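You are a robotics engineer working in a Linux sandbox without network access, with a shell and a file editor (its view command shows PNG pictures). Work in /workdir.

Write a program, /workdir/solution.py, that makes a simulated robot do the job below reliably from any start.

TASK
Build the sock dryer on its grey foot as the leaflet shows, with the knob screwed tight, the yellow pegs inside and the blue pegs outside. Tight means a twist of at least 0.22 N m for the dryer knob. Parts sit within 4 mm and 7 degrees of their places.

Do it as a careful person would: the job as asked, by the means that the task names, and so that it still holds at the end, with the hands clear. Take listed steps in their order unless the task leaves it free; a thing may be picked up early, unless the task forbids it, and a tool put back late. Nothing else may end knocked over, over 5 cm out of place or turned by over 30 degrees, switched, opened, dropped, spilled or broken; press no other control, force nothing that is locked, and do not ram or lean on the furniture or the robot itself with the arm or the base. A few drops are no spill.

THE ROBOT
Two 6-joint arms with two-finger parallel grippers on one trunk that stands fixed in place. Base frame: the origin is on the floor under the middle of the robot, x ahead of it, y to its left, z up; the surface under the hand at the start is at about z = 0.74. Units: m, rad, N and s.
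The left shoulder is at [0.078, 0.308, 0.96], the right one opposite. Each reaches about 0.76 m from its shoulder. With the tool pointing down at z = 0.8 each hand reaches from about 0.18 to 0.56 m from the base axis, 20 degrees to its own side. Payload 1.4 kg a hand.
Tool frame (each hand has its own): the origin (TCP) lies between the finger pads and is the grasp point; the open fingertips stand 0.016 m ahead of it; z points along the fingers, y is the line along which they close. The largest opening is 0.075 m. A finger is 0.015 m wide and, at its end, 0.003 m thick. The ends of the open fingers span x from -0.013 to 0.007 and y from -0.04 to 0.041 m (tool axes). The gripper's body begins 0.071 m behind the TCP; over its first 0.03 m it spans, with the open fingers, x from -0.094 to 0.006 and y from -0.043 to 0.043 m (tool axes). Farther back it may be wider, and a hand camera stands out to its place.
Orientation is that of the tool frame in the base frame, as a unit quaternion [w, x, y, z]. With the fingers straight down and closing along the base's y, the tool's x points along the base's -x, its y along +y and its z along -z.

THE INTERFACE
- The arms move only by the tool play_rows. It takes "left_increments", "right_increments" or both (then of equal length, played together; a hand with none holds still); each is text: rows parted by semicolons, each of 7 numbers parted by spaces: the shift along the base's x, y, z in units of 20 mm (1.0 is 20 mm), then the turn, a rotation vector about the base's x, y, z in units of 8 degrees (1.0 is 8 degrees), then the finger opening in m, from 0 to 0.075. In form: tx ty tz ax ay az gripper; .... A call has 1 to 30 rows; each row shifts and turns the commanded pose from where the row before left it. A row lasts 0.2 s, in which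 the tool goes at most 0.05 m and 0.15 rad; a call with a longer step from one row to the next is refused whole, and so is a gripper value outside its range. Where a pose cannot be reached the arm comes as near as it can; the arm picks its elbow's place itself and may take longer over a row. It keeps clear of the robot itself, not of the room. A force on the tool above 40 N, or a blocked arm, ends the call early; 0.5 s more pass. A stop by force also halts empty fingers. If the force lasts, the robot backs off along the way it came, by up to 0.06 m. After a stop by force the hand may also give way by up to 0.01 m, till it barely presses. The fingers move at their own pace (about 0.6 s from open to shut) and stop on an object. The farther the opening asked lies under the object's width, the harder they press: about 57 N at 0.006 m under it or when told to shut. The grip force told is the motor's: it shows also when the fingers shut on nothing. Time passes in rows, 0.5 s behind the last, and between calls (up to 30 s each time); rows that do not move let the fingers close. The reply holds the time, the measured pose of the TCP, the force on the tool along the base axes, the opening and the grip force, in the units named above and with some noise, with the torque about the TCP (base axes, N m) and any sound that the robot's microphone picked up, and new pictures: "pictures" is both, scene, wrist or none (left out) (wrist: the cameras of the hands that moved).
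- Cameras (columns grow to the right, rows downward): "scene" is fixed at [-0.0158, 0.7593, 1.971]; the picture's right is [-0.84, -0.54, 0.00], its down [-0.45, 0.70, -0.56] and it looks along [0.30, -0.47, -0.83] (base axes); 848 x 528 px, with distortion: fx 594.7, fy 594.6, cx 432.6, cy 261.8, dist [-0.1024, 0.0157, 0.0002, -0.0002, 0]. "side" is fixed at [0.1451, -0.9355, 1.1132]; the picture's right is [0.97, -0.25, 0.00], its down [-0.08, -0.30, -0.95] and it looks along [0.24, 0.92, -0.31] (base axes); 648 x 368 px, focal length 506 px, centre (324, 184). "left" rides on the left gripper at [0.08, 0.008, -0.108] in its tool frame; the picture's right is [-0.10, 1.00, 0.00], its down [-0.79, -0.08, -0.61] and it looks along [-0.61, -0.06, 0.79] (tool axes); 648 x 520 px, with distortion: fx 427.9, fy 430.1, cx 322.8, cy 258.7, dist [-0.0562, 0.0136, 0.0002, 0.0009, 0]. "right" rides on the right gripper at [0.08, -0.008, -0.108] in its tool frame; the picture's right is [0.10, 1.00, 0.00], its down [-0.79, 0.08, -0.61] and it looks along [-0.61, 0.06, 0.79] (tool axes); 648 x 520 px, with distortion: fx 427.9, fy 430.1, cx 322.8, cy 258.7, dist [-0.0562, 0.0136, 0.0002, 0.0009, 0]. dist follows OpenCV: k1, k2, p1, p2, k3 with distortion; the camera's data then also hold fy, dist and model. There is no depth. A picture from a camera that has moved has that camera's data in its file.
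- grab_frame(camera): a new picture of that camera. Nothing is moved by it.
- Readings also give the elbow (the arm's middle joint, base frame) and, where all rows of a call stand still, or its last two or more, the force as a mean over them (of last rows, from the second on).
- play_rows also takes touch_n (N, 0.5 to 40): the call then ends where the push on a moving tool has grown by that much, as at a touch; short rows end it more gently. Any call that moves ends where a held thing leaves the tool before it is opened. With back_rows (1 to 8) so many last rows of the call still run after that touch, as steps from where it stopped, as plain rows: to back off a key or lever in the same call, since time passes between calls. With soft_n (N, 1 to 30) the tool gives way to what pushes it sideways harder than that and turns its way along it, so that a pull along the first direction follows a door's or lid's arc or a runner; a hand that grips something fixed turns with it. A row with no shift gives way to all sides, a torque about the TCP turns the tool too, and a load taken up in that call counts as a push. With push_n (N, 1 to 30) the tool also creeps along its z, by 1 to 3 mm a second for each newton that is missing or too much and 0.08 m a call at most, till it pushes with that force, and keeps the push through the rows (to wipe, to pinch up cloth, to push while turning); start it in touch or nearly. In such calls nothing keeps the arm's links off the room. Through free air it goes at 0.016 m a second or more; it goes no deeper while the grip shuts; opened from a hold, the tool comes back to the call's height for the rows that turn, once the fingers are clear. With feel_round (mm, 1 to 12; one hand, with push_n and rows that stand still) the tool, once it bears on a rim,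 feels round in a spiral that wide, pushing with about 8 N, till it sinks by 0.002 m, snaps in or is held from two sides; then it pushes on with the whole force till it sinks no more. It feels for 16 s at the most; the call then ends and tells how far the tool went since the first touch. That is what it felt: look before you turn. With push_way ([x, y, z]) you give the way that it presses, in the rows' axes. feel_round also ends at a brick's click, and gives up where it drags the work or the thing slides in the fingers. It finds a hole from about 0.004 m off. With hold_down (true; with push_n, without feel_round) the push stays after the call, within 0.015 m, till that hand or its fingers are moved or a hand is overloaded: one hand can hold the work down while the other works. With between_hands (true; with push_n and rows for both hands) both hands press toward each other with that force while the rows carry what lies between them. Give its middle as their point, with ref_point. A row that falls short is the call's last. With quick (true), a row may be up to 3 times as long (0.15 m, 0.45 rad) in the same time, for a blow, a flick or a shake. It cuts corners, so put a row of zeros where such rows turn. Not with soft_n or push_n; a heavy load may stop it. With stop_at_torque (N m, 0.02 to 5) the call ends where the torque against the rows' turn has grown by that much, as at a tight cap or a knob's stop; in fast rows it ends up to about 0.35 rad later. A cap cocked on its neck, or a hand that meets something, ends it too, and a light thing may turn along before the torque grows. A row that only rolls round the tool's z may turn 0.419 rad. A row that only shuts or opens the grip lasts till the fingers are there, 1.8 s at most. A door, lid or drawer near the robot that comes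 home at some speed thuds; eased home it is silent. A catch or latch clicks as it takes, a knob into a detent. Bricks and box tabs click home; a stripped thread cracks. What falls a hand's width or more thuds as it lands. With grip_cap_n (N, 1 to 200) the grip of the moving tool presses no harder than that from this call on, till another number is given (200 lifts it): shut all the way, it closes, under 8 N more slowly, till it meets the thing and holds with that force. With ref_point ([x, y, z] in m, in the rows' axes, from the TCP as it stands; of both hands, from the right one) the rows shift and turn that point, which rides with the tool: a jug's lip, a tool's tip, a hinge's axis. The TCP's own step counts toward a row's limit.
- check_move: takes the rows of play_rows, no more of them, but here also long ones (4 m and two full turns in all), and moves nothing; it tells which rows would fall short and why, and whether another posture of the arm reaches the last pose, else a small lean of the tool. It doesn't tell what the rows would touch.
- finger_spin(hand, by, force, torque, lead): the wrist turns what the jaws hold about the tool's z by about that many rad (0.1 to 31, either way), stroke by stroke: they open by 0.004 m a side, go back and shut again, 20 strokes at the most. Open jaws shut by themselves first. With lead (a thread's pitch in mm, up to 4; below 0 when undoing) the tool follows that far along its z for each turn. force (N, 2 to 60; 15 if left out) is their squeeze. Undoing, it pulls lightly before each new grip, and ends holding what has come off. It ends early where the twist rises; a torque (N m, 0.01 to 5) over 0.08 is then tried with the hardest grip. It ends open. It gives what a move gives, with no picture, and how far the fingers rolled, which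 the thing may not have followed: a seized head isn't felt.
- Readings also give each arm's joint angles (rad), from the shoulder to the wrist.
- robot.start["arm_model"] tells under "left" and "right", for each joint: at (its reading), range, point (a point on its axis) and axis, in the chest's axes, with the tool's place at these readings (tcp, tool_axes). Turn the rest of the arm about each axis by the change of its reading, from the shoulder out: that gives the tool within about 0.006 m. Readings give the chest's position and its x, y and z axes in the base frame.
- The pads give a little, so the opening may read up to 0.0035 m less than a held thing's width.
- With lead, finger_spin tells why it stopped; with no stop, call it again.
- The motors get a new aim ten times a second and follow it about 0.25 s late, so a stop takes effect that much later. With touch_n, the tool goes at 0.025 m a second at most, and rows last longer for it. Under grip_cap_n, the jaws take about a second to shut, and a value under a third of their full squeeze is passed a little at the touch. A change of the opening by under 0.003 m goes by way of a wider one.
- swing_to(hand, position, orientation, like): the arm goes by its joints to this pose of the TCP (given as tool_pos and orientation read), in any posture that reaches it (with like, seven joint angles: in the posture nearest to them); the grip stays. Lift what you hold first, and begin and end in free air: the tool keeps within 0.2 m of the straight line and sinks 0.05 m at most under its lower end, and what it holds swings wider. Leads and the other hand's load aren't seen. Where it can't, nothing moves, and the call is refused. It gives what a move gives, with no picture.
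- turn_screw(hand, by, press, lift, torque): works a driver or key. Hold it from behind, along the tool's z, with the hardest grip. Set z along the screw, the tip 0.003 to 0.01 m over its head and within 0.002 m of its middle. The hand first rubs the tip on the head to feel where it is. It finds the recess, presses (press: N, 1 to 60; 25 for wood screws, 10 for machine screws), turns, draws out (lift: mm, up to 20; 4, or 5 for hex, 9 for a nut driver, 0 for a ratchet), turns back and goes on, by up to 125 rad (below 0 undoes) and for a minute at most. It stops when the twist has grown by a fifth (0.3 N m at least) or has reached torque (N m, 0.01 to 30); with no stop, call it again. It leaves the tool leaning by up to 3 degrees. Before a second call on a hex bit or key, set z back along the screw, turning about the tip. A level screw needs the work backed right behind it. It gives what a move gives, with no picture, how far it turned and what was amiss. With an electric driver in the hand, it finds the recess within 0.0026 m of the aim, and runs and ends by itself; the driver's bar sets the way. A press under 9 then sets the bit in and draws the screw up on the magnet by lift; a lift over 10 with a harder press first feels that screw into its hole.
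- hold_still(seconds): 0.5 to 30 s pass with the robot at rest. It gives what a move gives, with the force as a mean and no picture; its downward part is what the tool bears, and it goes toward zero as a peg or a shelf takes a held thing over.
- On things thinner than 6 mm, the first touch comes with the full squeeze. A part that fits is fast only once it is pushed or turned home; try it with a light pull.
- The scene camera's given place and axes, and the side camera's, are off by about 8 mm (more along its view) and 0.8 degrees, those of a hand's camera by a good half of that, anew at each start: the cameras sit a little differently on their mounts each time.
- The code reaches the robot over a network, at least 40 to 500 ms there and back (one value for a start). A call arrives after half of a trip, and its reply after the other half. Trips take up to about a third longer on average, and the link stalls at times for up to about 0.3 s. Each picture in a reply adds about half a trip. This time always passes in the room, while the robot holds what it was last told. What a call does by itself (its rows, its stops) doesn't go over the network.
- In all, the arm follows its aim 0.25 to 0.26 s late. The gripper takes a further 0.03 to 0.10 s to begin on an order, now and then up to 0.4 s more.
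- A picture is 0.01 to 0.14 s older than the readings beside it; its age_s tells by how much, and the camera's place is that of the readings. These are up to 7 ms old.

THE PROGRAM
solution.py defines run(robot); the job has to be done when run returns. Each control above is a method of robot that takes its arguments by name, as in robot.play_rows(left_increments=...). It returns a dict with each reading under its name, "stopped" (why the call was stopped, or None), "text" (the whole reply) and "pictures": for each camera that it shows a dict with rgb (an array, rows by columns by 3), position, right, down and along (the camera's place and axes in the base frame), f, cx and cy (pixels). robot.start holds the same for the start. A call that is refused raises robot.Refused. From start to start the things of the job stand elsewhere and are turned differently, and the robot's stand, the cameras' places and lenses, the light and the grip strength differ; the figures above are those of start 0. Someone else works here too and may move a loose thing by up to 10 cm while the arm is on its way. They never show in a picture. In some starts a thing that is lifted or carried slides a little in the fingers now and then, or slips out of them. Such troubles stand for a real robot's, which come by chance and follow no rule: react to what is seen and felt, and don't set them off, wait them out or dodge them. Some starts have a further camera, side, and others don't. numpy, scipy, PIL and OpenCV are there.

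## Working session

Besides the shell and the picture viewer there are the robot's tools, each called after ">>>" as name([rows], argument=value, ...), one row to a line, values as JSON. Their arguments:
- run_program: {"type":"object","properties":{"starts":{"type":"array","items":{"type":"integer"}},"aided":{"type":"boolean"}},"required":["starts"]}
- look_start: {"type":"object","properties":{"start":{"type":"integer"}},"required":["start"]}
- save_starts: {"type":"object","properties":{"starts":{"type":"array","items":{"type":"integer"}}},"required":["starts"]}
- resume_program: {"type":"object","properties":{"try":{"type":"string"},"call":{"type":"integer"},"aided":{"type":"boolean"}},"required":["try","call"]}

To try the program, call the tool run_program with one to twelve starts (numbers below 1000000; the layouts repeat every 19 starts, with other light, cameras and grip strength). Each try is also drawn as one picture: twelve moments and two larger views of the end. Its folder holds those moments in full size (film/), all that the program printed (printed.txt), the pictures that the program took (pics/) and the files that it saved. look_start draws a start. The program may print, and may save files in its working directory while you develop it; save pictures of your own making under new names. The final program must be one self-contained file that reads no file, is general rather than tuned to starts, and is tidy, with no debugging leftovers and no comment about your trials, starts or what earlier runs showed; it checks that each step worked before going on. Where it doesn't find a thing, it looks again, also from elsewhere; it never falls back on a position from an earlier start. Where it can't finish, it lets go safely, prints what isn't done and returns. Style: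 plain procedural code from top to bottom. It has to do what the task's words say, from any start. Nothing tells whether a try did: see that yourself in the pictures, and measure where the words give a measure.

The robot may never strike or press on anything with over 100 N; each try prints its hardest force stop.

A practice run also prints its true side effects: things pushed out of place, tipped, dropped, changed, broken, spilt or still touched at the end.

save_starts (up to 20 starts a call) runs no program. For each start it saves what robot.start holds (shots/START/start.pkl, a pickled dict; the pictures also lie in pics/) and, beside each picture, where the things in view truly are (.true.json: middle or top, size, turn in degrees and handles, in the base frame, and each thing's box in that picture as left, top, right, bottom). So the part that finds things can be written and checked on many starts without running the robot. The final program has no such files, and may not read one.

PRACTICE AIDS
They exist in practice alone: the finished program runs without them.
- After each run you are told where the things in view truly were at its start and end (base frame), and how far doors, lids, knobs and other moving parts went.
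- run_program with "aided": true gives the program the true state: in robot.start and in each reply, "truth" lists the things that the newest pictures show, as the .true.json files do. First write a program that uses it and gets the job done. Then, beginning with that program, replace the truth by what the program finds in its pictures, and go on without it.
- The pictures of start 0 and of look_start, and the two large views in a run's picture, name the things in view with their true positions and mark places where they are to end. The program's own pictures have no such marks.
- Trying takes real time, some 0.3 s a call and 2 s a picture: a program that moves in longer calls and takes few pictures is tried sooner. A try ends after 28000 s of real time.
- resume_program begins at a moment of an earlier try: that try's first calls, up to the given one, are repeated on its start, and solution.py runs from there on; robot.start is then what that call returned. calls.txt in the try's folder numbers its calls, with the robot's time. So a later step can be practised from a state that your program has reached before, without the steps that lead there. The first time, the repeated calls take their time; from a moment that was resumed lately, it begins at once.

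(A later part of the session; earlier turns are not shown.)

```bash
cd /workdir && cat src/70_handle.py
```

```text
# ---------------------------------------------------------------- taking things

IN_GRIP = [0.003, 0.0007, 0.003, 0.015, 0.1, 0.025]
SLID_IN_GRIP = [0.02, 0.0007, 0.02, 0.015, 0.7, 0.025]
BETWEEN_ARMS = np.repeat([0.004, 0.025], 3)
ARM_YAWS = np.arange(-8, 9, 2) * DEG
# Poses in which a part looks much the same.
TWINS = {kind: [shift(MODELS[kind]['middle'] * [1, 1, 0] + UP * height) @ turn(axis, np.pi) @ shift(MODELS[kind]['middle'] * [-1, -1, 0] - UP * height)
                for axis in axes] for kind, height, axes in (('arm', 0.005, (0, 1, 2)), ('hub', 0.011, (0,)))}


def observe(pic, name, doubt=FINE, reach=0.008, guess=None):
    model, within = appearance(name)
    return track(pic, model, PARTS[name]['T'] if guess is None else guess, doubt, reach, within, yaws=ARM_YAWS if name in fitted('arm') else (0,))


def look(hand):
    """A new picture; the things at rest in it refine the calibration."""
    pic = take_picture(hand)
    for name, part in PARTS.items():
        if part['mark'] and name != 'leaflet' and range_to(pic, middle_of(part)) < 0.45:
            model, within = appearance(name)
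            if best_views([pic], model, part['T'], within):
                found = observe(pic, name)
                if found['score'] > 0.62 and found['count'] > 40 and found['strain'] < 3:
                    add_sighting(pic, part['mark'], found)
    calibrate(1)
    return place_camera(pic)


def locate_in_fixture(pic, name):
    """Where a peg stands in the stand, or the post in its block."""
    part = PARTS[name]
    found = observe(pic, part['on'])
    if found['match'] > 0.45:
        set_pose(part['on'], found['T'])
    own = track(pic, HEADS.get(part['kind'], part['model']), part['T'], [0.001] * 3 + [0.015] * 3, 0.002, [name, part['on']])
    if found['match'] < 0.45 and own['match'] < 0.6:
        note(part['on'], find_again(*appearance(part['on']))[0], [])
        raise Trouble('the %s is not where it was' % part['on'])
    return own['T'] if own['match'] > 0.5 else part['T']


def locate(pic, name):
    """Where a loose thing lies, from a close picture. If it isn't there any more, it is searched for."""
    part = PARTS[name]
    if part['on'] in FIXTURES:
        return locate_in_fixture(pic, name)
    guesses = [part['T'] @ turn(2, yaw * DEG) for yaw in ((0, 22, 45, 68) if name in ('foot', 'hub') else (0,))]
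    doubt = FINE if part['mark'] else [0.006] * 3 + [0.1] * 3
    found = max((observe(pic, name, doubt, guess=T) for T in guesses), key=lambda f: f['evidence'])
    if found['score'] < 0.85 and not part['on']:
        rests = AS_LAID_OUT.get(part['kind'], []) + FALLEN.get(part['kind'], [])
        middle = middle_of(part)
        place = shift([*middle[:2], level_at(middle)]) @ turn(2, long_heading(name))
        _, T, fits = identify([pic], part['model'], place, rests, leave_out=[name])
        if T is not None and fits[0][1]['score'] > found['score'] + 0.06 and fits[0][1]['evidence'] > found['evidence']:
            found = fits[0][1]
            note(name, T, [])
    if found['score'] < 0.45 and found['match'] < 0.7:
        lose(name)
        search([pic], STATE['lost_at'])
        raise Trouble('the %s is not where it was' % name)
    middle, seen = middle_of(part), inv(pic['T']) @ found['T']
    moved = error_about(middle, found['T'], part['T'])
    if not part['on'] and (norm(moved[:3]) > 0.004 or norm(moved[3:]) > 4 * DEG):
        turned = heading(found['T'] @ inv(part['T']))
        note(name, shift(middle + moved[:3] * [1, 1, 0]) @ turn(2, turned) @ shift(-middle) @ part['T'], [(pic, found)])
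        calibrate()
    return place_camera(pic)['T'] @ seen


def find_again(model, names, enough=0.5):
    """Finds a thing that stands upright, first where it was and then round about; gives its pose and the picture."""
    before = shift(PARTS[names[0]]['T'][:3, 3]) @ turn(2, heading(PARTS[names[0]]['T']))
    rests = turn(2, np.arange(-42, 45, 6) * DEG)
    for far in (0.3, 0.4, 0.46):
        pic = picture_of(carry(before, model['edges'][::6, :3]), far - 0.08, far, names)
        for away in [NONE, *(0.06 * turns(8)[:, :3, 0] if far > 0.35 else [])]:
            support, T, _ = identify([pic], model, shift(away) @ before, rests, away.any(), names)
            if support > enough:
                print('  again', names[0], '%d' % (support * 100), (error_about(before[:3, 3], T, before) * [1e3, 1e3, 1e3, 57, 57, 57]).round(1))  # DEBUG
                return T, pic
    raise Trouble('cannot see the ' + names[0])


def lose(name):
    STATE['lost_at'] = middle_of(PARTS[name])
    forget(name)


def level_at(point):
    """The height of the table there, or of the dish's floor."""
    dish = PARTS['dish']['T'] if 'dish' in PARTS else shift(UP)
    inside = 0.02 < norm((point - dish[:3, 3])[:2]) < 0.11 and point[2] > dish[2, 3]
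    return dish[2, 3] + 0.0032 if inside else TABLE


def long_heading(name):
    axis = PARTS[name]['T'][:3, 0 if PARTS[name]['kind'] in ('arm', 'hub', 'foot', 'knob', 'dish') else 2]
    return np.arctan2(axis[1], axis[0])


def close_on(hand, name, at, grip, width, awkward=False):
    """Goes from the standoff to the pose 'at', shuts the fingers and checks that they have the thing."""
    H = HANDS[hand]
    stopped = slide_to(hand, at @ shift(-UP * 0.016))
    settle(hand, at @ shift(-UP * 0.016), 1.5 * MM, tries=2)
    stopped = stopped or slide_to(hand, at, 0.008, free=False)
    if not stopped and norm((tool(hand) - at)[:3, 3]) < 0.006:
        settle(hand, at, 1.1 * MM, tries=3)
        off = twist(inv(at) @ tool(hand))
        fingers(hand, 0)
        if -0.004 < H['width'] - width < 0.0025 or awkward and 0.007 < H['width'] < 0.022:
            H.update(holds=name, held_width=H['width'], grasp=inv(grip @ delta(off * [1, 0, 1, 0, 1, 0])))
            part = PARTS[name]
            if part['state'] == 'loose':
                part['homes'] = [(part['on'], part['T'], None)]
            part.update(state='held', on=None, mark=None)
            take_reading(hand, H['motors'])
            return
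    relax(hand, width + 2 * FINGER_GAP)
    slide_to(hand, tool(hand) @ shift(-UP * STANDOFF))
    raise Trouble('could not grip the ' + name)


def set_opening(hand, opening):
    if abs(HANDS[hand]['opening'] - opening) > 0.001:
        fingers(hand, opening)


def take(hand, name, number):
    """Grips a thing at rest with the grip of that number."""
    part, table = PARTS[name], grips(PARTS[name]['kind'])
    grip, width = table['pose'][number], table['width'][number]
    planned = part['T']
    if HANDS[hand]['opening'] > width + 2 * FINGER_GAP:
        set_opening(hand, width + 2 * FINGER_GAP)
    travel(hand, planned @ grip @ shift(-UP * STANDOFF))
    set_opening(hand, width + 2 * FINGER_GAP)
    T = locate(look(hand), name)
    moved = error_about(middle_of(part), T, planned)
    if norm(moved[:2]) > 0.008 or abs(moved[2]) > 0.012 or norm(moved[3:]) > 9 * DEG:
        print('  moved', (moved * [1e3, 1e3, 1e3, 57, 57, 57]).round())  # DEBUG
        raise Trouble('the %s lies otherwise than thought' % name)
    set_pose(name, T)
    try:
        close_on(hand, name, T @ grip, grip, width, table['cost'][number] >= AWKWARD)
    except Trouble:
        part['failed'] = part['failed'] + 0.5 * (np.abs(table['pose'] - grip).max((1, 2)) < 0.2)
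        raise


def take_up(hand, name, number):
    part, on = PARTS[name], PARTS[name]['on']
    take(hand, name, number)
    if 'place' in part:
        draw_out(hand, *part.pop('place'))
    else:
        slide_to(hand, lifted(name, on, tool(hand)), 0.008, free=False)
    if grips(part['kind'])['cost'][number] < AWKWARD:
        see_held(take_picture(hand), True)


def fit_held(pic, hand, may_be_twin):
    """Finds a thing in the fingers, with either camera; it may have slid or swung in them. None if they are out of sight."""
    H, own = HANDS[hand], pic['hand'] == hand
    gripper, part = pic['tool' if own else 'other_tool'], PARTS[H['holds']]
    model, guess, pad = part['model'], gripper @ H['grasp'], gripper @ shift(UP * 0.008)
    covers = covers_for(pic, carry(guess, model['middle']), model['size'], [H['holds']], 0)
    if len(outline(pic, model, guess, covers)[0]) < 20:
        return None

    def best_near(T, swings, reach, doubt):
        starts = scan(pic, model, pad @ turn(1, np.multiply(swings, DEG)) @ inv(pad) @ T, reach + 25 * (not own), covers)
        fits = [fit(pic, model, T, pad, np.hypot(doubt, BETWEEN_ARMS * (not own)), covers, start, (8, 6, 4, 3, 2, 2)) for _, start in starts[:4]]
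        return max(fits, key=lambda f: f['evidence'], default=NO_FIT)

    found = best_near(guess, [0], 8, IN_GRIP)
    if found['match'] < 0.85:
        slid = best_near(guess, range(-45, 46, 5), 50, SLID_IN_GRIP)
        if slid['count'] > 15 and slid['evidence'] > found['evidence'] + 4 + 0.05 * found['count'] and slid['lead'] > found['lead'] + 3:
            found = slid
    for T in [T @ twin for twin in TWINS.get(part['kind'], []) for T in (guess, found.get('T', guess))] if may_be_twin else []:
        if gap_to(gripper_balls(inv(T) @ gripper, H['width'] + 0.004), model, EYE) > -0.002:
            twin = best_near(T, [0], 8, IN_GRIP)
            found = twin if twin['lead'] > max(found['lead'], 0) + 9 else found
    return found


def see_held(pic, may_be_twin=False):
    """Measures how the thing sits in the fingers of the hand that took the picture."""
    H = HANDS[pic['hand']]
    found = fit_held(pic, pic['hand'], may_be_twin)
    if found is None:
        return NO_FIT
    if found['match'] < 0.4:
        raise Trouble('cannot see the %s in the fingers' % H['holds'])
    change = twist(inv(shift(UP * 0.008)) @ inv(pic['tool']) @ found['T'] @ inv(H['grasp']) @ shift(UP * 0.008)) * [1e3, 1e3, 1e3, 57, 57, 57]  # DEBUG
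    if norm(change) > 4: print('  SLID', H['holds'], change.round(), '%d' % (found['match'] * 100))  # DEBUG
    H['grasp'] = inv(pic['tool']) @ found['T']
    PARTS[H['holds']]['T'] = found['T']
    return found


def let_go(hand, state, on=None, back=0.035):
    """Opens the fingers a little and draws them back."""
    H = HANDS[hand]
    relax(hand)
    PARTS[H['holds']].update(state=state, on=on)
    H.update(holds=None, place=None)
    fingers(hand, H['held_width'] + 0.0095)
    slide_to(hand, tool(hand) @ shift(-UP * back), 0.01)


def hand_over(giver, goals):
    """Passes the held thing to the other hand, which grips it so that it can fit it."""
    H, taker = HANDS[giver], OTHER[giver]
    name = H['holds']
    table = grips(PARTS[name]['kind'])
    takes, costs = takers(taker, name, goals)
    _, number, T = plan_meeting(name, giver, inv(H['grasp']), H['held_width'], takes, costs, 8) if len(takes) else (0, None, None)
    if number is None:
        raise Trouble('no way to hand the %s over' % name)
    grip, width = table['pose'][number], table['width'][number]
    travel(giver, T @ inv(H['grasp']))
    if HANDS[taker]['opening'] > width + 2 * FINGER_GAP:
        set_opening(taker, width + 2 * FINGER_GAP)
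    see_held(take_picture(giver))
    travel(taker, PARTS[name]['T'] @ grip @ shift(-UP * STANDOFF))
    set_opening(taker, width + 2 * FINGER_GAP)
    found = fit_held(take_picture(taker), giver, True) or NO_FIT
    if found['match'] < 0.5:
        raise Trouble('the %s hand cannot see the %s' % (taker, name))
    moved = twist(inv(PARTS[name]['T'] @ grip) @ found['T'] @ grip)
    print('  meet', (moved * [1e3, 1e3, 1e3, 57, 57, 57]).round(), '%d' % (found['match'] * 100))  # DEBUG
    if norm(moved[:3]) > 0.011 or norm(moved[3:]) > 6 * DEG:
        H['grasp'] = inv(tool(giver)) @ found['T']
        raise Trouble('the %s sits otherwise in the fingers than thought' % name)
    close_on(taker, name, found['T'] @ grip, grip, width)
    H['holds'] = None
    fingers(giver, H['held_width'] + 2 * FINGER_GAP)
    slide_to(giver, tool(giver) @ shift(-UP * STANDOFF))
    see_held(take_picture(taker), True)
    return taker


# ---------------------------------------------------------------- fitting things

FIRST_DOUBT = np.diag(np.array([0.005, 0.005, 0.003, 0.015, 0.015, 0.06]) ** 2)
DRIFT = np.diag(np.repeat([0.0005, 0.003], 3) ** 2)
ARM_PLAY = np.diag(np.array([0.0005, 0.0005, 0.0008, 0.03, 0.03, 0.05]) ** 2)


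def spread_at(found, spread, point):
    """The uncertainty of a fit, as shift and turn about the point in base axes."""
    R, arm = found['axes'][:3, :3], point - found['axes'][:3, 3]
    move = np.block([[R, np.cross(R.T, arm).T], [0 * R, R]])
    return move @ spread @ move.T


def tip_of(name):
    return carry(PARTS[name]['T'], FITS[PARTS[name]['kind']][1])


def sight_on(pic, on, change, tip):
    """How far a thing is from where it is thought to be (about the point tip), and the spread of that. The hub's arms tell of it too."""
    weights, errors = [], []
    for name in [on] + fitted('arm') * (on == 'hub'):
        aim = observe(pic, name, [0.005, 0.005, 0.002 + 0.002 * (name != on), 0.02, 0.02, 0.06], 0.009, change @ PARTS[name]['T'])
        print('%d n%d' % (aim['match'] * 100, aim['count']), end=' ')  # DEBUG
        if aim['match'] > 0.55 and aim['count'] > (18 if name == on else 30):
            play = spread_at(dict(axes=PARTS[name]['T']), ARM_PLAY * (name != on), tip)
            weights.append(np.linalg.inv(spread_at(aim, np.linalg.inv(aim['information']), tip) + play))
            errors.append(error_about(tip, inv(change) @ aim['unbiased'], PARTS[name]['T']))
    if not weights:
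        return None, None
    spread = np.linalg.inv(sum(weights))
    return spread @ sum(w @ e for w, e in zip(weights, errors)), spread


def align(hand, on, pic):
    """Corrects the pose of the thing 'on' relative to the held one; tells whether the picture shows both."""
    name = HANDS[hand]['holds']
    before = tip_of(name)
    held = see_held(pic) if pic['hand'] == hand else observe(pic, name, [0.004] * 3 + [0.015] * 3, 0.01)
    if held['match'] < 0.5:
        return False
    tip = tip_of(name)
    sight = unit(tip - pic['T'][:3, 3])
    nearer = sight * (sight @ (tip - before))   # a picture tells little about distance, unless the thing has plainly slid
    set_pose(on, shift(nearer) @ PARTS[on]['T'])
    STATE['doubt'][:3, :3] += np.outer(sight, sight) * norm(tip - before - 0.5 * nearer) ** 2
    print('    align', pic['hand'][0], '%d' % (held['match'] * 100), end=' ')  # DEBUG
    error, spread = sight_on(pic, on, held['T'] @ inv(PARTS[name]['T']), tip)
    if error is None:
        return False
    noise = np.diag(np.repeat([0.15 * MM, 0.006], 3) ** 2) + spread + spread_at(held, held['spread'], tip)
    noise[:3, :3] += np.outer(sight, sight) * (3 * MM if name == 'knob' else 1.5 * MM) ** 2
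    doubt = STATE['doubt'] + DRIFT
    gain = doubt @ np.linalg.inv(doubt + noise)
    step = gain @ error
    print((step * [1e3, 1e3, 1e3, 57, 57, 57]).round(1))  # DEBUG
    set_pose(on, shift(tip) @ delta(step) @ shift(-tip) @ PARTS[on]['T'])
    STATE.update(doubt=doubt - gain @ doubt, last_sight=unit(sight * [1, 1, 0]))
< truncated lines 308-361 >
..., on, take_picture(hand))
    for _ in range(2):
        if thorough or not seen:
            thorough = False
            seen = align(hand, on, watch(hand, on, carry(PARTS[on]['T'] @ seat, UP * depth + tip))) or seen
    return seen


EDGE_FIRST = dict(dish=-8 * DEG, post=7 * DEG, yellow=10 * DEG, blue=10 * DEG)
FIRST_DEPTH = dict(dish=0.008, post=0.0085, hub=0.009, arm=0.009, knob=0.009, yellow=0.011, blue=0.011)
FALL_HOME = ('dish', 'post', 'hub')


def work(hand, on, seat, steps, pace=0.003):
    """Each step gives the tip's height over its place, its shift aside, its tilt and its push."""
    press(hand, [over_place(hand, on, seat, *step[:3]) for step in steps], [step[3] for step in steps], pace)
    print('   ', (off_place(HANDS[hand]['holds'], on, seat) / MM).round(1), np.round(STATE['reply'][hand + '_ft_force']), end='')  # DEBUG
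    return off_place(HANDS[hand]['holds'], on, seat)[2]


def poise(hand, goal):
    """Brings the held thing's tip to rest at the goal."""
    H = HANDS[hand]
    tip = carry(H['grasp'], FITS[PARTS[H['holds']]['kind']][1])
    slide_to(hand, goal, 0.006)
    settle(hand, goal, 0.55 * MM + 0.003 * norm(tip), tip, 4)


def goes_in(hand, on, seat):
    """Aims the held thing a little way into its place; the soft arm gives way if it doesn't go in."""
    name = HANDS[hand]['holds']
    height = FITS[PARTS[name]['kind']][0] - FIRST_DEPTH[PARTS[name]['kind']]
    if off_place(name, on, seat)[2] > height + 0.0035:
        work(hand, on, seat, [(height, NONE, NONE, NONE)])
    off = off_place(name, on, seat)
    return off[2] < height + 0.0035 and norm(off[:2]) < 0.012


def peck(hand, on, seat):
    """Lowers the held thing straight onto its place; tells whether it goes in."""
    poise(hand, over_place(hand, on, seat, FITS[PARTS[HANDS[hand]['holds']]['kind']][0] + 0.003))
    print('\n  peck', HANDS[hand]['holds'], hand[0], (off_place(HANDS[hand]['holds'], on, seat) / MM).round(1), end='')  # DEBUG
    return goes_in(hand, on, seat)


def draw_in(hand, on, seat, mouth, way):
    """A blunt thing goes in edge first: it is tilted, drawn over the mouth till it catches, and set upright."""
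    tilt = EDGE_FIRST[PARTS[HANDS[hand]['holds']]['kind']] * np.cross(UP, way)
    poise(hand, over_place(hand, on, seat, mouth + 0.003, -0.0045 * way, tilt))
    print('\n  draw', HANDS[hand]['holds'], hand[0], (off_place(HANDS[hand]['holds'], on, seat) / MM).round(1), end='')  # DEBUG
    work(hand, on, seat, [(mouth - 0.001, -0.0045 * way, tilt, -0.6 * UP), (mouth - 0.001, -0.004 * way, tilt, way - 0.6 * UP),
                          (mouth - 0.002, 0.005 * way, tilt, 2 * way - 0.6 * UP)], 0.0015)
    return work(hand, on, seat, [(mouth - 0.002, 0.003 * way, tilt, way - 2 * UP), (mouth - 0.004, 0.002 * way, 0.5 * tilt, 0.5 * way - 2.5 * UP),
                                 (mouth - 0.006, NONE, NONE, -2.5 * UP)])


def sway(hand, on, seat, height, down, sideways, tilt, twisting):
    """Bears down on the held thing while pushing and tilting it all round and turning it to and fro."""
    angles = np.linspace(0, 4 * np.pi, 25)
    ways = np.sqrt(np.sin(angles / 4).clip(0))[:, None] * turn(2, angles)[:, :3, 0]
    print('\n  sway', down, end='')  # DEBUG
    return work(hand, on, seat, [(height, NONE, tilt * np.cross(UP, way) + UP * twisting * norm(way) * np.sin(1.5 * angle), sideways * way - down * UP)
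                                 for angle, way in zip(angles, ways)], 0.007)


def enter_place(hand, on, seat, attempt):
    """One attempt to get the held thing's tip into its place."""
    if peck(hand, on, seat):
        return True
    name = HANDS[hand]['holds']
    kind = PARTS[name]['kind']
    mouth = max(off_place(name, on, seat)[2], FITS[kind][0] - 0.0025)
    if kind in EDGE_FIRST and (kind != 'post' or attempt % 2):
        way = (PARTS[on]['T'] @ seat @ turn(2, np.pi / 2 + attempt * (np.pi if kind in HEADS else 2.4)))[:3, 0]
        draw_in(hand, on, seat, mouth, way)
        if goes_in(hand, on, seat):
            return True
    sway(hand, on, seat, off_place(name, on, seat)[2] - 0.001, 2, 1.1 if kind == 'post' else 1.6, 0, 3 * DEG)
    return goes_in(hand, on, seat)


def push_home(hand, on, seat):
    """Pushes a thing that has entered its place straight down and rocks it on where it sticks; tells whether it is home."""
    name = HANDS[hand]['holds']
    depth = FITS[PARTS[name]['kind']][0]
    set_pose(on, shift((PARTS[on]['T'] @ seat)[:3, :3] @ (off_place(name, on, seat) * [0.7, 0.7, 0])) @ PARTS[on]['T'])
    print('\n  push', end='')  # DEBUG
    height = work(hand, on, seat, [(0, NONE, NONE, -1.5 * UP)], 0.004)
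    for force in (3, 3, 4, 4, 6, 8):
        before = height
        if height > 0.0012:
            height = sway(hand, on, seat, max(height - 0.006, -0.001), force, 0.4, 2 * DEG, 1.5 * DEG)
        if height < 0.004 or before - height < 0.001:
            relax(hand)
            align(hand, on, take_picture(hand))
            *aside, height = off_place(name, on, seat)
            print('  home', (off_place(name, on, seat) / MM).round(1))  # DEBUG
            if height < (0.0045 if name in FALL_HOME else 0.0028):
                return True
            if height > depth - 0.012 and (norm(aside) > 0.004 or force > 3):
                return False
    return name in FALL_HOME and height < 0.012


def put_in(hand, on, seat):
    """Brings the held thing over its place, lines it up by sight and lowers it till it is home."""
    H = HANDS[hand]
    name = H['holds']
    depth, tip, _ = FITS[PARTS[name]['kind']]
    mouth = carry(seat, UP * depth + tip)
    set_pose(on, shift(carry(PARTS[on]['T'], mouth)) @ turn(2, heading(PARTS[on]['T'])) @ shift(-mouth))
    PARTS[name]['homes'][1:] = [(on, PARTS[on]['T'] @ seat, seat)]
    STATE.update(doubt=FIRST_DOUBT.copy(), last_sight=NONE)
    travel(hand, over_place(hand, on, seat, depth + HOVER))
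    if name == 'dish':
        see_held(take_picture(hand))
    elif not line_up(hand, on, seat, False):
        find_dryer()
        raise Trouble('the place of the %s is not where it was' % name)
    H['place'], free_sag = (on, seat), H['sag']
    for attempt in range(5):
        if slack(joints_for(hand, over_place(hand, on, seat, depth + 0.005))) < 0.04:
            raise Trouble('the %s has shifted in the fingers' % name)
        if name != 'dish':
            slide_to(hand, over_place(hand, on, seat, depth + 0.005), 0.006)
            line_up(hand, on, seat, name == 'knob' or attempt % 3 == 2)
        if catch_thread(hand, on, seat, attempt) if name == 'knob' else enter_place(hand, on, seat, attempt) and push_home(hand, on, seat):
            return
        H['sag'] = free_sag
        draw_out(hand, on, seat)
    H['place'] = None
    find_dryer()
    raise Trouble('the %s does not go in' % name)


def draw_out(hand, on, seat):
    """Lifts the held thing clear of its place; it is rocked meanwhile, so that it doesn't take the dryer along."""
    name = HANDS[hand]['holds']
    depth = FITS[PARTS[name]['kind']][0]
    for _ in range(4):
        height = off_place(name, on, seat)[2]
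        if height < depth + 0.004:
            heights = np.linspace(height, depth + 0.009, int((depth + 0.009 - height) / 0.002) + 2)[1:]
            print('\n  out', end='')  # DEBUG
            work(hand, on, seat, [(h, NONE, 1.5 * DEG * (h < depth) * turn(2, k)[:3, 0], NONE) for k, h in enumerate(heights)], 0.007)


def seen_height(pic, name):
    """How far over its place the picture puts a fitted thing; infinite if it doesn't show both."""
    part = PARTS[name]
    on, seat = part['place']
    under = observe(pic, on, [0.004] * 3 + [0.02, 0.02, 0.05])
    if under['match'] < 0.55 or under['count'] < 18:
        print('    check', name, 'unseen')  # DEBUG
        return np.inf
    place = under['T'] @ seat
    play = 0.05 if part['kind'] == 'arm' else 0.02
    found = track(pic, part['model'], place, [0.0007, 0.0007, 0.006, play, play, 0.05], 0.006, [name], place[:3, 3])
    print('    check', name, '%d %d' % (under['match'] * 100, found['match'] * 100), (error_about(place[:3, 3], found['T'], place)[:3] * 1e3).round(1))  # DEBUG
    return (inv(place) @ found['T'])[2, 3] if found['match'] + found['score'] > 1 else np.inf


def lowest_seen(pic, name, enough):
    """The least height over its place that pictures give for a fitted thing; it looks from new sides till that is low enough."""
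    names = [name, PARTS[name]['on']]
    points = np.vstack([carry(PARTS[n]['T'], PARTS[n]['model']['edges'][::5, :3]) for n in names])
    far = 0.4 if name in FALL_HOME else 0.3
    height = seen_height(pic, name)
    for _ in range(3):
        if height > enough:
            last = unit((middle_of(PARTS[name]) - pic['T'][:3, 3]) * [1, 1, 0])
            pic = picture_of(points, far - 0.1, far, names, liking=lambda sight: -np.abs(sight[:, 2] + 0.6) - 0.6 * np.abs(sight @ last))
            height = min(height, seen_height(pic, name))
    return height


def with_fitted(name):
    """The drawing of a thing with all that is fitted on it, and their names."""
    others = [(*with_fitted(other), part['place'][1]) for other, part in PARTS.items() if part['state'] == 'fitted' and part['on'] == name]
    model = HEADS.get(PARTS[name]['kind'], PARTS[name]['model'])
    return joined(model, [(other, seat) for other, _, seat in others]), [name] + [n for _, names, _ in others for n in names]


def find_dryer():
    """Finds the dryer anew by its uppermost parts; gives the picture. Each arm has some play of its own."""
    root = 'hub' if fitted('hub') else 'post' if fitted('post') else 'foot'
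    model, names = with_fitted(root)
    T, pic = find_again(model, names, 0.5 - 0.04 * len(fitted('arm')))
    before = shift(PARTS[root]['T'][:3, 3]) @ turn(2, heading(PARTS[root]['T']))
    if norm((T - before)[:2, 3]) > 0.008 or root == 'foot':
        note('foot', T @ inv(before) @ PARTS['foot']['T'], [])
    set_pose(root, T)
    for name in names[1:]:
        on, seat = PARTS[name]['place']
        set_pose(name, PARTS[on]['T'] @ seat)
    for name in fitted('arm'):
        found = track(pic, with_fitted(name)[0], PARTS[name]['T'], [0.005] * 3 + [0.03, 0.03, 0.06], 0.008, names)
        if found['match'] > 0.55:
            set_pose(name, PARTS[name]['T'] @ turn(2, heading(inv(PARTS[name]['T']) @ found['T'])))
    return pic


# ---------------------------------------------------------------- the knob

TIGHT = 0.45   # as the motors read it: the 0.22 N m that is asked for, the joints' own friction and a reserve


def round_the_stud(hand, axis, grip, angles, height):
    """Joint angles with which the leaning hand goes clockwise round the stud."""
    return joints_for(hand, axis @ shift(UP * height) @ turn(2, -np.asarray(angles)) @ grip)


def catch_thread(hand, on, seat, attempt):
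    """Sets the knob on the stud and gives it its first stroke; tells whether it then sits there."""
    H = HANDS[hand]
    park(OTHER[hand])
    away = unit((tip_of('knob') - carry(tool(hand), H['mount'][:3, 3])) * [1, 1, 0])
    set_pose(on, shift(away * (0, 0, -2, 2, 0)[attempt] * MM) @ PARTS[on]['T'])
    peck(hand, on, seat)
    follow({hand: round_the_stud(hand, PARTS[on]['T'] @ seat, inv(H['grasp']), np.linspace(0, STROKE, 24)[[*range(1, 24), 23]], 0)}, free=False)
    relax(hand)
    STATE['doubt'] = FIRST_DOUBT.copy()
    seen = line_up(hand, on, seat, False)
    if 0.002 < norm(off_place('knob', on, seat)[:2]) < 0.006:
        align(hand, on, watch(hand, on, tip_of('knob')))
    off = off_place('knob', on, seat)
    print('  thread', (off / MM).round(1))  # DEBUG
    return seen and norm(off[:2]) < 0.003 and off[2] < 0.011


def twist_on_knob(hand, axis):
    """The twist against turning clockwise that the motors read."""
    reply = STATE['reply']
    return (reply[hand + '_torque'] + np.cross(tool(hand)[:3, 3] - axis[:3, 3], reply[hand + '_ft_force'])) @ axis[:3, 2]


def lean_on_knob(hand, axis, grip):
    """Leads the soft wrist farther and farther round till the twist is reached; gives the twist."""
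    for lead in np.arange(0.06, 0.21, 0.015):
        turned = -heading(inv(axis) @ tool(hand) @ inv(grip))
        follow({hand: round_the_stud(hand, axis, grip, [turned + lead] * 3, -0.002)}, free=False)
        print('  lead %.2f %.1f %.2f' % (lead, turned / DEG, twist_on_knob(hand, axis)), STATE['reply'][hand + '_torque'], STATE['reply'][hand + '_ft_force'])  # DEBUG
        if twist_on_knob(hand, axis) > TIGHT:
            break
    return twist_on_knob(hand, axis)


def tighten():
    """Turns the knob down stroke by stroke till it holds the twist."""
    table, knob = grips('knob'), PARTS['knob']
    some = np.nonzero(np.isfinite(table['placing']))[0]
    costs = {hand: placing_costs(hand, 'knob', table['pose'][some], table['width'][some] + 0.006, (table['cost'] + table['placing'])[some],
                                 [knob['T']])[:, 0] for hand in SIDE}
    hand = min(SIDE, key=lambda h: costs[h].min() + 0.5 * parked(h))
    if not np.isfinite(costs[hand].min()):
        raise Trouble('cannot reach the knob')
    grip, opening = table['pose'][some[costs[hand].argmin()]], table['width'][0] + 0.014
    park(OTHER[hand])
    set_opening(hand, opening)
    travel(hand, knob['T'] @ grip @ shift(-UP * STANDOFF))
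    found = observe(take_picture(hand), 'hub', [0.004] * 3 + [0.015, 0.015, 0.06])
    if found['match'] < 0.5:
        find_dryer()
        raise Trouble('cannot see the hub')
    set_pose('hub', shift(found['T'][:3, 3]) @ turn(2, heading(found['T'])))
    axis, twists = knob['T'], [0]
    slide_to(hand, axis @ shift(UP * 0.003) @ grip, free=False)
    for _ in range(30):
        fingers(hand, 0)
        if HANDS[hand]['width'] < 0.033:
            lose('knob')
            raise Trouble('the knob has left the stud')
        path = round_the_stud(hand, axis, grip, np.linspace(0, STROKE, 22)[[*range(1, 22), 21]], -0.003)
        if follow({hand: path}, free=False, stop_at_torque=0.3):
            twists.append(lean_on_knob(hand, axis, grip))
        turned = -heading(inv(axis) @ tool(hand) @ inv(grip))
        print('  stroke %d %.2f' % (turned / DEG, twist_on_knob(hand, axis)), ((inv(axis) @ tool(hand) @ inv(grip))[:3, 3] / MM).round(1), HANDS[hand]['width'])  # DEBUG
        relax(hand, opening)
        if twists[-1] > TIGHT or sum(twist > 0.75 * TIGHT for twist in twists) >= 3:
            break
        follow({hand: paced(hand, round_the_stud(hand, axis, grip, np.linspace(turned, 0, 12), 0.002))})
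    slide_to(hand, tool(hand) @ shift(-UP * STANDOFF))
    height = lowest_seen(take_picture(hand), 'knob', 0.0035)
    find_dryer()
    if max(twists) < 0.75 * TIGHT and 0.006 < height < np.inf:
        knob.update(state='loose', T=knob['T'] @ shift(UP * height))
        raise Trouble('the knob has not caught the thread')
    if max(twists) < 0.75 * TIGHT or height > 0.0035:
        raise Trouble('the knob is not tight yet')
    knob['twist'] = max(twists)
```

```bash
cd /workdir && sed -n 305,365p src/70_handle.py; cat src/80_job.py
```

```text
    print((step * [1e3, 1e3, 1e3, 57, 57, 57]).round(1))  # DEBUG
    set_pose(on, shift(tip) @ delta(step) @ shift(-tip) @ PARTS[on]['T'])
    STATE.update(doubt=doubt - gain @ doubt, last_sight=unit(sight * [1, 1, 0]))
    return True


def watch(hand, on, mouth):
    """A picture of the place where the held thing goes in, by the other hand and from a new side."""
    name = HANDS[hand]['holds']
    points = np.vstack([carry(PARTS[n]['T'], PARTS[n]['model']['edges'][:, :3]) for n in (name, on)])
    points = points[np.argsort(norm(points - mouth))[:160:2]]
    return picture_of(points, 0.16, 0.28, [name, on],
                      liking=lambda sight: -np.abs(sight @ STATE['last_sight']) - 1.5 * np.abs(sight[:, 2] + 0.6))


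def press(hand, goals, forces, step=0.003):
    """Aims the soft arm through poses that may lie inside what it meets, while its load's tip pushes with these forces."""
    tip, path = tip_of(HANDS[hand]['holds']), []
    leads = [lead_for(hand, force, tip) for force in forces]
    for a, b, before, lead in zip([tool(hand), *goals], goals, [0 * leads[0], *leads], leads):
        leg = straight(hand, b, a, step)
        if slack(leg).min() < -0.02:
            raise Trouble('out of reach')
        path += list((leg + np.linspace(before, lead, len(leg)))[1:])
    make_way(hand, path)
    if follow({hand: [*path, path[-1]]}, free=False) == FELL_SHORT and not HANDS[OTHER[hand]]['holds']:
        park(OTHER[hand])


def choose_place(hand):
    """The free place that the hand can best reach with its present grip, or None."""
    H = HANDS[hand]
    kind, grip = PARTS[H['holds']]['kind'], inv(H['grasp'])
    table = grips(kind)
    if not np.isfinite(table['placing'][np.abs(table['pose'] - grip)[:, :3].dot([1, 1, 1, 20]).sum(1).argmin()]):
        return None
    costs = placing_costs(hand, H['holds'], grip[None], np.array([H['held_width']]), np.zeros(1), goals_for(kind), least=-0.001)[0]
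    return places_for(kind)[costs.argmin()] if np.isfinite(costs.min()) else None


def over_place(hand, on, seat, height, aside=(0, 0), tilt=(0, 0, 0)):
    """The tool's pose when the held thing is this far from its place, and turned about its tip (base axes)."""
    H = HANDS[hand]
    home = PARTS[on]['T'] @ seat
    tip = carry(home, FITS[PARTS[H['holds']]['kind']][1])
    return shift(tip + home[:3, 2] * height) @ delta([*aside[:2], 0, *tilt]) @ shift(-tip) @ home @ inv(H['grasp'])


def off_place(name, on, seat):
    """How far a thing's tip is from its place, in the place's axes."""
    return carry(inv(PARTS[on]['T'] @ seat), tip_of(name)) - FITS[PARTS[name]['kind']][1]


def line_up(hand, on, seat, thorough):
    """Looks at the held thing and its place; the other hand looks too if the holder can't see both, or if asked."""
    depth, tip, _ = FITS[PARTS[HANDS[hand]['holds']]['kind']]
    seen = align(hand, on, take_picture(hand))
    for _ in range(2):
        if thorough or not seen:
            thorough = False
            seen = align(hand, on, watch(hand, on, carry(PARTS[on]['T'] @ seat, UP * depth + tip))) or seen


# ---------------------------------------------------------------- making room

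BEST_SITE = np.array([0.295, 0.025])
DRYER_ROOM = make_model(TEAL, [MODELS['dish']['edges'][:, :14]], [(0, 0, 119, 0, 18, 33), (0, 0, 70, 0, 0, 18), (0, 0, 12, 0, 33, 232)])
DRYER_BLOCKS = np.vstack([DRYER_ROOM['blocks'], np.array([0, 0, 121, 0, 215, 225]) * MM])
SMALL = ('arm', 'hub', 'knob')


def way_gap(name, sites):
    """For each site, the gap between a thing and the foot on its way there, and between it and the dish there."""
    foot, part = PARTS['foot']['T'][:3, 3], PARTS[name]
    ways = shift(foot + np.linspace(0, 1, 9)[:, None, None] * (sites - foot))
    gaps = gap_to(load_balls('foot', ways), part['model'], part['T'])
    balls = stuffing(DRYER_ROOM)
    return np.where(gaps[1:].min(0) < gaps[0] - 0.001, gaps[1:].min(0), 0.05), gap_to((sites[:, None] + balls[:, :3], balls[:, 3]), part['model'], part['T'])


def choose_site():
    """Where the dryer is built: both hands must reach its top, and the dish needs room."""
    sites = np.mgrid[0.29:0.4:0.01, -0.04:0.14:0.01, TABLE:TABLE + 0.5].reshape(3, -1).T
    costs = norm((sites[:, :2] - BEST_SITE) * [60, 30])
    for name, part in PARTS.items():
        if name != 'foot' and part['on'] is None:
            way, room = way_gap(name, sites)
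            if part['kind'] in SMALL:
                costs += 0.5 * ((way < 0.012) | (room < 0.022))
            else:
                costs += 400 * np.maximum(0.012 - way, 0) + (name != 'dish') * 400 * np.maximum(0.014 - room, 0)
    return sites[costs.argmin()]


def with_dryer(site):
    return np.vstack([ROOM, DRYER_BLOCKS + [site[0], site[1], 0, 0, TABLE, TABLE]])


def within_reach(name, room):
    costs = grips(PARTS[name]['kind'])['firm']
    return any((np.isfinite(taking_costs(hand, name, PARTS[name]['T'], costs, room=room))).sum() > 3 for hand in SIDE)


def free_spots(name, pose, turning):
    """Poses like this one on free spots of the table, well clear of the dryer and of the foot's way; the best first."""
    part, site, random = PARTS[name], STATE['site'], STATE['random']
    centres, radii = load_balls(name, pose)
    places = random.uniform([0.26, -0.48, 0], [0.55, 0.5, 0], (900, 3)) + UP * (TABLE - (centres[:, 2] - radii).min())
    spots = shift(places) @ turn(2, random.normal(0, turning, len(places))) @ shift(carry(pose, part['model']['middle']) * [-1, -1, 0]) @ pose
    balls = load_balls(name, spots)
    gap = np.min([clearance(balls, [name], ROOM[1:]), gap_to(balls, DRYER_ROOM, shift(site))] +
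                 [gap_to(balls, MODELS['foot'], shift(p)) for p in np.linspace(PARTS['foot']['T'][:3, 3], site, 5)], 0)
    liking = 4 * norm((places - middle_of(part))[:, :2]) + 3 * np.maximum(places[:, 0] - 0.42, 0) + 60 * (0.05 - gap) + 9 * (gap < 0.02)
    return spots[np.argsort(liking)[:min((gap > 0.02).sum(), 50)]]


def move_aside(name):
    """Lays a small part on a free spot."""
    part, table = PARTS[name], grips(PARTS[name]['kind'])
    spots = free_spots(name, part['T'], 1.2)
    best = (np.inf, None, None, None)
    for hand in SIDE:
        costs = taking_costs(hand, name, part['T'], table['cost'] + part['failed'])
        for rank, spot in enumerate(spots):
            if costs.min() + 0.03 * rank < best[0]:
                total = taking_costs(hand, name, spot, costs, 60, with_dryer(STATE['site'])) + 0.03 * rank
                best = min(best, (total.min(), hand, total.argmin(), spot), key=lambda b: b[0])
    _, hand, number, spot = best
    if hand is None:
        raise Trouble('no way to move the ' + name)
    print('aside', name, hand, '%.1f' % _)  # DEBUG
    take_up(hand, name, number)
    put_away(hand, [spot])


def set_down(hand, spot):
    H = HANDS[hand]
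    name = H['holds']
    travel(hand, shift(UP * 0.035) @ spot @ inv(H['grasp']))
    slide_to(hand, shift(UP * 0.006) @ spot @ inv(H['grasp']))
    press(hand, [shift(-UP * 0.003) @ spot @ inv(H['grasp'])], [NONE])
    let_go(hand, 'loose', back=STANDOFF)
    PARTS[name]['failed'] = 0
    note(name, spot, [])
    locate(take_picture(hand), name)


def put_away(hand, wanted=()):
    """Lays down what a hand holds: where it is wanted, or in a pose in which it rests, or else as low as the hand can hold it."""
    H = HANDS[hand]
    name, part = H['holds'], PARTS[H['holds']]
    rests = (AS_LAID_OUT.get(part['kind'], []) + FALLEN.get(part['kind'], []))[::2]
    anyhow = [pointing(NONE, 0, lean * DEG) @ turn(0, roll * DEG) @ H['grasp'] for lean in range(-30, 76, 15) for roll in (-40, 0, 40)]
    for given, poses in ((wanted, []), ([T for on, T, _ in part['homes'] if on is None], rests), ([], anyhow)):
        spots = np.array([*given, *[T for pose in poses for T in free_spots(name, pose, 3)], EYE])
        at, middles = spots @ inv(H['grasp']), carry(spots, part['model']['middle'])
        costs = 4 * norm(middles - middle_of(part)) + 150 * (middles[:, 2] - TABLE) * (poses is anyhow)
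        costs = stance_costs(hand, np.stack([at, at @ shift(-UP * STANDOFF), shift(UP * 0.04) @ at], 1), np.full(len(at), H['held_width'] + 0.01),
                             np.where(clearance(load_balls(name, spots), [name]) > -0.004, costs, np.inf), [name], least=0)
        if np.isfinite(costs.min()):
            return set_down(hand, spots[costs.argmin()])
    raise Trouble('no place to lay the %s down' % name)


def slide_foot(site):
    """The foot is too heavy to lift; it is drawn over the table by its boss, and turned square to the robot."""
    table, start = grips('foot'), PARTS['foot']['T']
    goal = shift(site) @ turn(2, heading(start) - wrap(heading(start), np.pi / 2))
    best = (np.inf, None, None)
    for hand in SIDE:
        costs = table['cost'] + table['placing'] + 0.2 * (hand == 'right') + PARTS['foot']['failed']
        for share in (0, 0.5, 1):
            costs = taking_costs(hand, 'foot', blend(start, goal, share), costs, 600)
        best = min(best, (costs.min(), hand, costs.argmin()), key=lambda b: b[0])
    _, hand, number = best
    if hand is None:
        raise Trouble('cannot reach the foot')
    if gap_to_other_hand(hand, gripper_balls(goal @ table['pose'][number], OPEN)) < 0.05:
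        park(OTHER[hand])
    take(hand, 'foot', number)
    target = goal @ inv(HANDS[hand]['grasp'])
    upright, lead = tool(hand), lead_for(hand, UP * 6.0, middle_of(PARTS['foot']))
    for _ in range(40):
        now = error_about(upright[:3, 3], tool(hand), upright) * [1, 1, 0, 0, 0, 1]
        miss = error_about(upright[:3, 3], target, upright) * [1, 1, 0, 0, 0, 1] - now
        if norm(miss[:3]) < 0.0055 and abs(miss[5]) < 3 * DEG or norm(STATE['reply'][hand + '_ft_force']) > 26:
            break
        share = min(1, 0.016 / (norm(miss[:3]) + 1e-9), 0.2 / (abs(miss[5]) + 1e-9))
        step = shift(upright[:3, 3]) @ delta(now + share * miss) @ shift(-upright[:3, 3]) @ upright
        aims = np.linspace(HANDS[hand]['q'], joints_for(hand, step), 4)[[1, 2, 3, 3]] + lead
        if send({hand: links(hand, aims)[3]}):
            break
        lead = aims[-1] - HANDS[hand]['q']
    let_go(hand, 'loose', back=STANDOFF)
    T = PARTS['foot']['T']
    note('foot', shift([*T[:2, 3], TABLE]) @ turn(2, heading(T)), [])
    set_opening(hand, OPEN)
    locate(look(hand), 'foot')


def make_room():
    """One move toward a clear site with the foot on it."""
    if holder():
        return put_away(holder())
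    if missing():
        search([], STATE['lost_at'])
    if 'foot' not in PARTS:
        raise Trouble('cannot find the foot')
    site, foot = STATE.setdefault('site', choose_site()), PARTS['foot']['T']
    placed = norm(foot[:3, 3] - site) < 0.012 and abs(wrap(heading(foot), np.pi / 2)) < 7 * DEG
    small = [name for name, part in PARTS.items() if part['kind'] in SMALL]
    for name in small:
        way, room = way_gap(name, (foot[:3, 3] if placed else site)[None])
        if way[0] < 0.012 or room[0] < (0.012 if placed else 0.022):
            return move_aside(name)
    if not placed:
        return slide_foot(site)
    for name in small:
        if not PARTS[name].get('reach_checked'):
            PARTS[name]['reach_checked'] = True
            if not within_reach(name, with_dryer(site)) and within_reach(name, ROOM):
                return move_aside(name)
    STATE['room_made'] = True


# ---------------------------------------------------------------- the job

ORDER = ('dish', 'post', 'hub', 'arm', 'knob', 'yellow', 'blue')


def holder():
    return next((hand for hand in SIDE if HANDS[hand]['holds']), None)


def fetch(kind):
    """Takes up the part of this kind that is easiest to fit."""
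    loose = [name for name in names_of(kind) if PARTS[name]['state'] == 'loose']
    if not loose:
        search([], STATE['lost_at'])
        raise Trouble('no %s at hand' % kind)
    goals = goals_for(kind)
    cost, hand, number, _, name = min([(*plan_direct(name, goals), name) for name in loose], key=lambda p: p[0])
    for other in loose if cost > 3.5 else []:
        cost, hand, number, name = min((cost, hand, number, name), (*plan_hand_over(other, goals), other), key=lambda p: p[0])
        if np.isfinite(cost):
            break
    if hand is None:
        return move_aside(loose[STATE['random'].integers(len(loose))])
    print('take', name, hand, '%.1f' % cost)  # DEBUG
    take_up(hand, name, number)


def check_seat(pic, name):
    """Makes sure by sight that a part which has been let go sits in its place."""
    part = PARTS[name]
    allowed = 0.012 if name == 'knob' else 0.0035 if part['kind'] in HEADS else 0.0055
    height = lowest_seen(pic, name, allowed)
    if np.isinf(height):
        lose(name)
        find_dryer()
        look_for(name, part)
        raise Trouble('the %s was not seen in its place' % name)
    if height > allowed:
        part.update(state='loose', T=part['T'] @ shift(UP * height))
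        raise Trouble('the %s is not home' % name)


def fit_one(kind):
    """Fits one more part of this kind, going on from whatever a hand holds."""
    if holder() and PARTS[HANDS[holder()]['holds']]['kind'] != kind:
        return put_away(holder())
    if not holder():
        return fetch(kind)
    hand = holder()
    place = choose_place(hand)
    if place is None:
        hand = hand_over(hand, goals_for(kind))
        place = choose_place(hand)
    if place is None:
        raise Trouble('cannot reach the place of the ' + kind)
    on, seat = place
    name = HANDS[hand]['holds']
    put_in(hand, on, seat)
    PARTS[name]['place'] = place
    let_go(hand, 'fitted', on)
    set_pose(name, PARTS[on]['T'] @ seat)
    check_seat(take_picture(hand), name)


def inspect():
    """A last look at the finished dryer; a peg that has left its place is fitted again."""
    pic = find_dryer()
    for name in fitted('yellow') + fitted('blue'):
        check_seat(pic, name)
    for hand in SIDE:
        park(hand)
    STATE['inspected'] = True


# ---------------------------------------------------------------- when something goes wrong

def back_off(hand):
    """Draws a hand out of a tight place: empty fingers open a little; it goes up or back, or sideways if only the robot is near."""
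    H = HANDS[hand]
    place, H['place'] = H['place'], None
    if H['holds'] and place:
        draw_out(hand, *place)
    if not H['holds'] and H['opening'] == 0 and H['width'] > 0.004:
        relax(hand, H['width'] + 0.01)
    for _ in range(4):
        if travel_gap(hand, H['q']) < 0.006:
            now = tool(hand)
            ways = [UP * 0.025] + [-0.03 * now[:3, 2]] * (not H['holds'])
            if clearance(present_balls(hand, H['q']), room=ROOM[:1]) > 0.006 and not HANDS[OTHER[hand]]['holds']:
                ways += list(0.025 * turns(8)[:, :3, 0])
            q = joints_for(hand, shift(np.array(ways)[:, None] * [[0.3], [0.6], [1]]) @ now)
            gaps = np.where(slack(q).min(1) > 0, travel_gap(hand, np.nan_to_num(q)).mean(1), -1)
            if gaps.max() > travel_gap(hand, H['q']) - 0.001:
                slide_to(hand, shift(ways[gaps.argmax()]) @ now, 0.008, free=False)


def look_for(name, part):
    """Looks for a part that has left the fingers, first in the holes that it came from or was going to."""
    for on, T, seat in part['homes']:
        if on in PARTS and norm(carry(T, part['model']['middle']) - STATE['lost_at']) < 0.09:
            T = T if seat is None else PARTS[on]['T'] @ seat
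            pic = picture_of(carry(T, part['model']['edges'][::3, :3]), 0.2, 0.32, [on])
            found = track(pic, part['model'], T, [0.004] * 3 + [0.03] * 3, 0.01)
            if found['score'] > 0.6 and found['count'] > 15:
                add_part(name, part['kind'], found['T'], on)
                PARTS[name]['homes'] = part['homes']
                if seat is not None:
                    PARTS[name].update(place=(on, seat), state='fitted')
                    if lowest_seen(pic, name, 0.0035) > (0.012 if name == 'knob' else 0.0035):
                        PARTS[name]['state'] = 'loose'
                return
    search([], STATE['lost_at'])


def recover(troubles):
    """After a trouble: the hands back off, what is lost is looked for, and a grip that keeps failing is given up."""
    slipped = [(hand, H['holds'], PARTS[H['holds']]) for hand, H in HANDS.items() if has_slipped(hand)]
    for hand, name, _ in slipped:
        HANDS[hand]['holds'] = None
        lose(name)
    for hand in sorted(SIDE, key=lambda h: bool(HANDS[h]['holds'])):
        back_off(hand)
    for _, name, part in slipped:
        look_for(name, part)
    for hand in free_hands() if troubles > 1 else []:
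        park(hand)
    if holder() and troubles % 4 == 0:
        put_away(holder())


def attempt_to(action, *arguments, tries=1):
    """Runs an action till it goes through; tells whether it did."""
    for _ in range(tries):
        try:
            action(*arguments)
            return True
        except Exception as trouble:
            print('trying again:', trouble)
            if not isinstance(trouble, Trouble): print(traceback.format_exc())  # DEBUG
    return False


def lower_and_open(hand):
    """The last resort for a held thing: it goes straight down till it touches something, and is let go there."""
    fall = (load_balls(HANDS[hand]['holds'], PARTS[HANDS[hand]['holds']]['T'])[0][:, 2] - TABLE).min()
    follow({hand: straight(hand, shift(-UP * fall) @ tool(hand))[1:]}, free=False, touch_n=6)
    let_go(hand, 'loose')


def withdraw():
    """Leaves both hands empty and clear of everything."""
    attempt_to(recover, 1, tries=2)
    for hand in SIDE:
        if HANDS[hand]['holds']:
            attempt_to(lambda: HANDS[hand]['holds'] and put_away(hand), tries=3) or attempt_to(lower_and_open, hand)
    for hand in [*SIDE, *SIDE]:
        attempt_to(park, hand)


# ---------------------------------------------------------------- the whole job

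def open_steps():
    """The steps of the leaflet that are still open, in their order: name, function, arguments."""
    steps = [] if STATE.get('room_made') else [('the foot', make_room)]
    for kind in ORDER:
        steps += [('%s %d' % (kind, k + 1), fit_one, kind) for k in range(len(fitted(kind)), WANTED[kind])]
        if kind == 'knob' and 'twist' not in PARTS.get('knob', {}):
            steps.append(('tightening the knob', tighten))
    return steps + ([] if STATE.get('inspected') else [('the last look', inspect)])


def build():
    """Works on the open steps in their order, till none is left or one of them keeps failing."""
    rounds, troubles = {}, {}
    while open_steps():
        name, *step = open_steps()[0]
        rounds[name] = rounds.get(name, 0) + 1
        if rounds[name] > 30 or troubles.get(name, 0) > 11:
            return
        if not attempt_to(*step):
            troubles[name] = troubles.get(name, 0) + 1
            attempt_to(recover, troubles[name], tries=3)


def run(robot):
    set_up(robot)
    if attempt_to(survey, robot):
        build()
    withdraw()
    left = [step[0] for step in open_steps()]
    print('Not done: ' + ', '.join(left) if left else 'The sock dryer is built.')
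```

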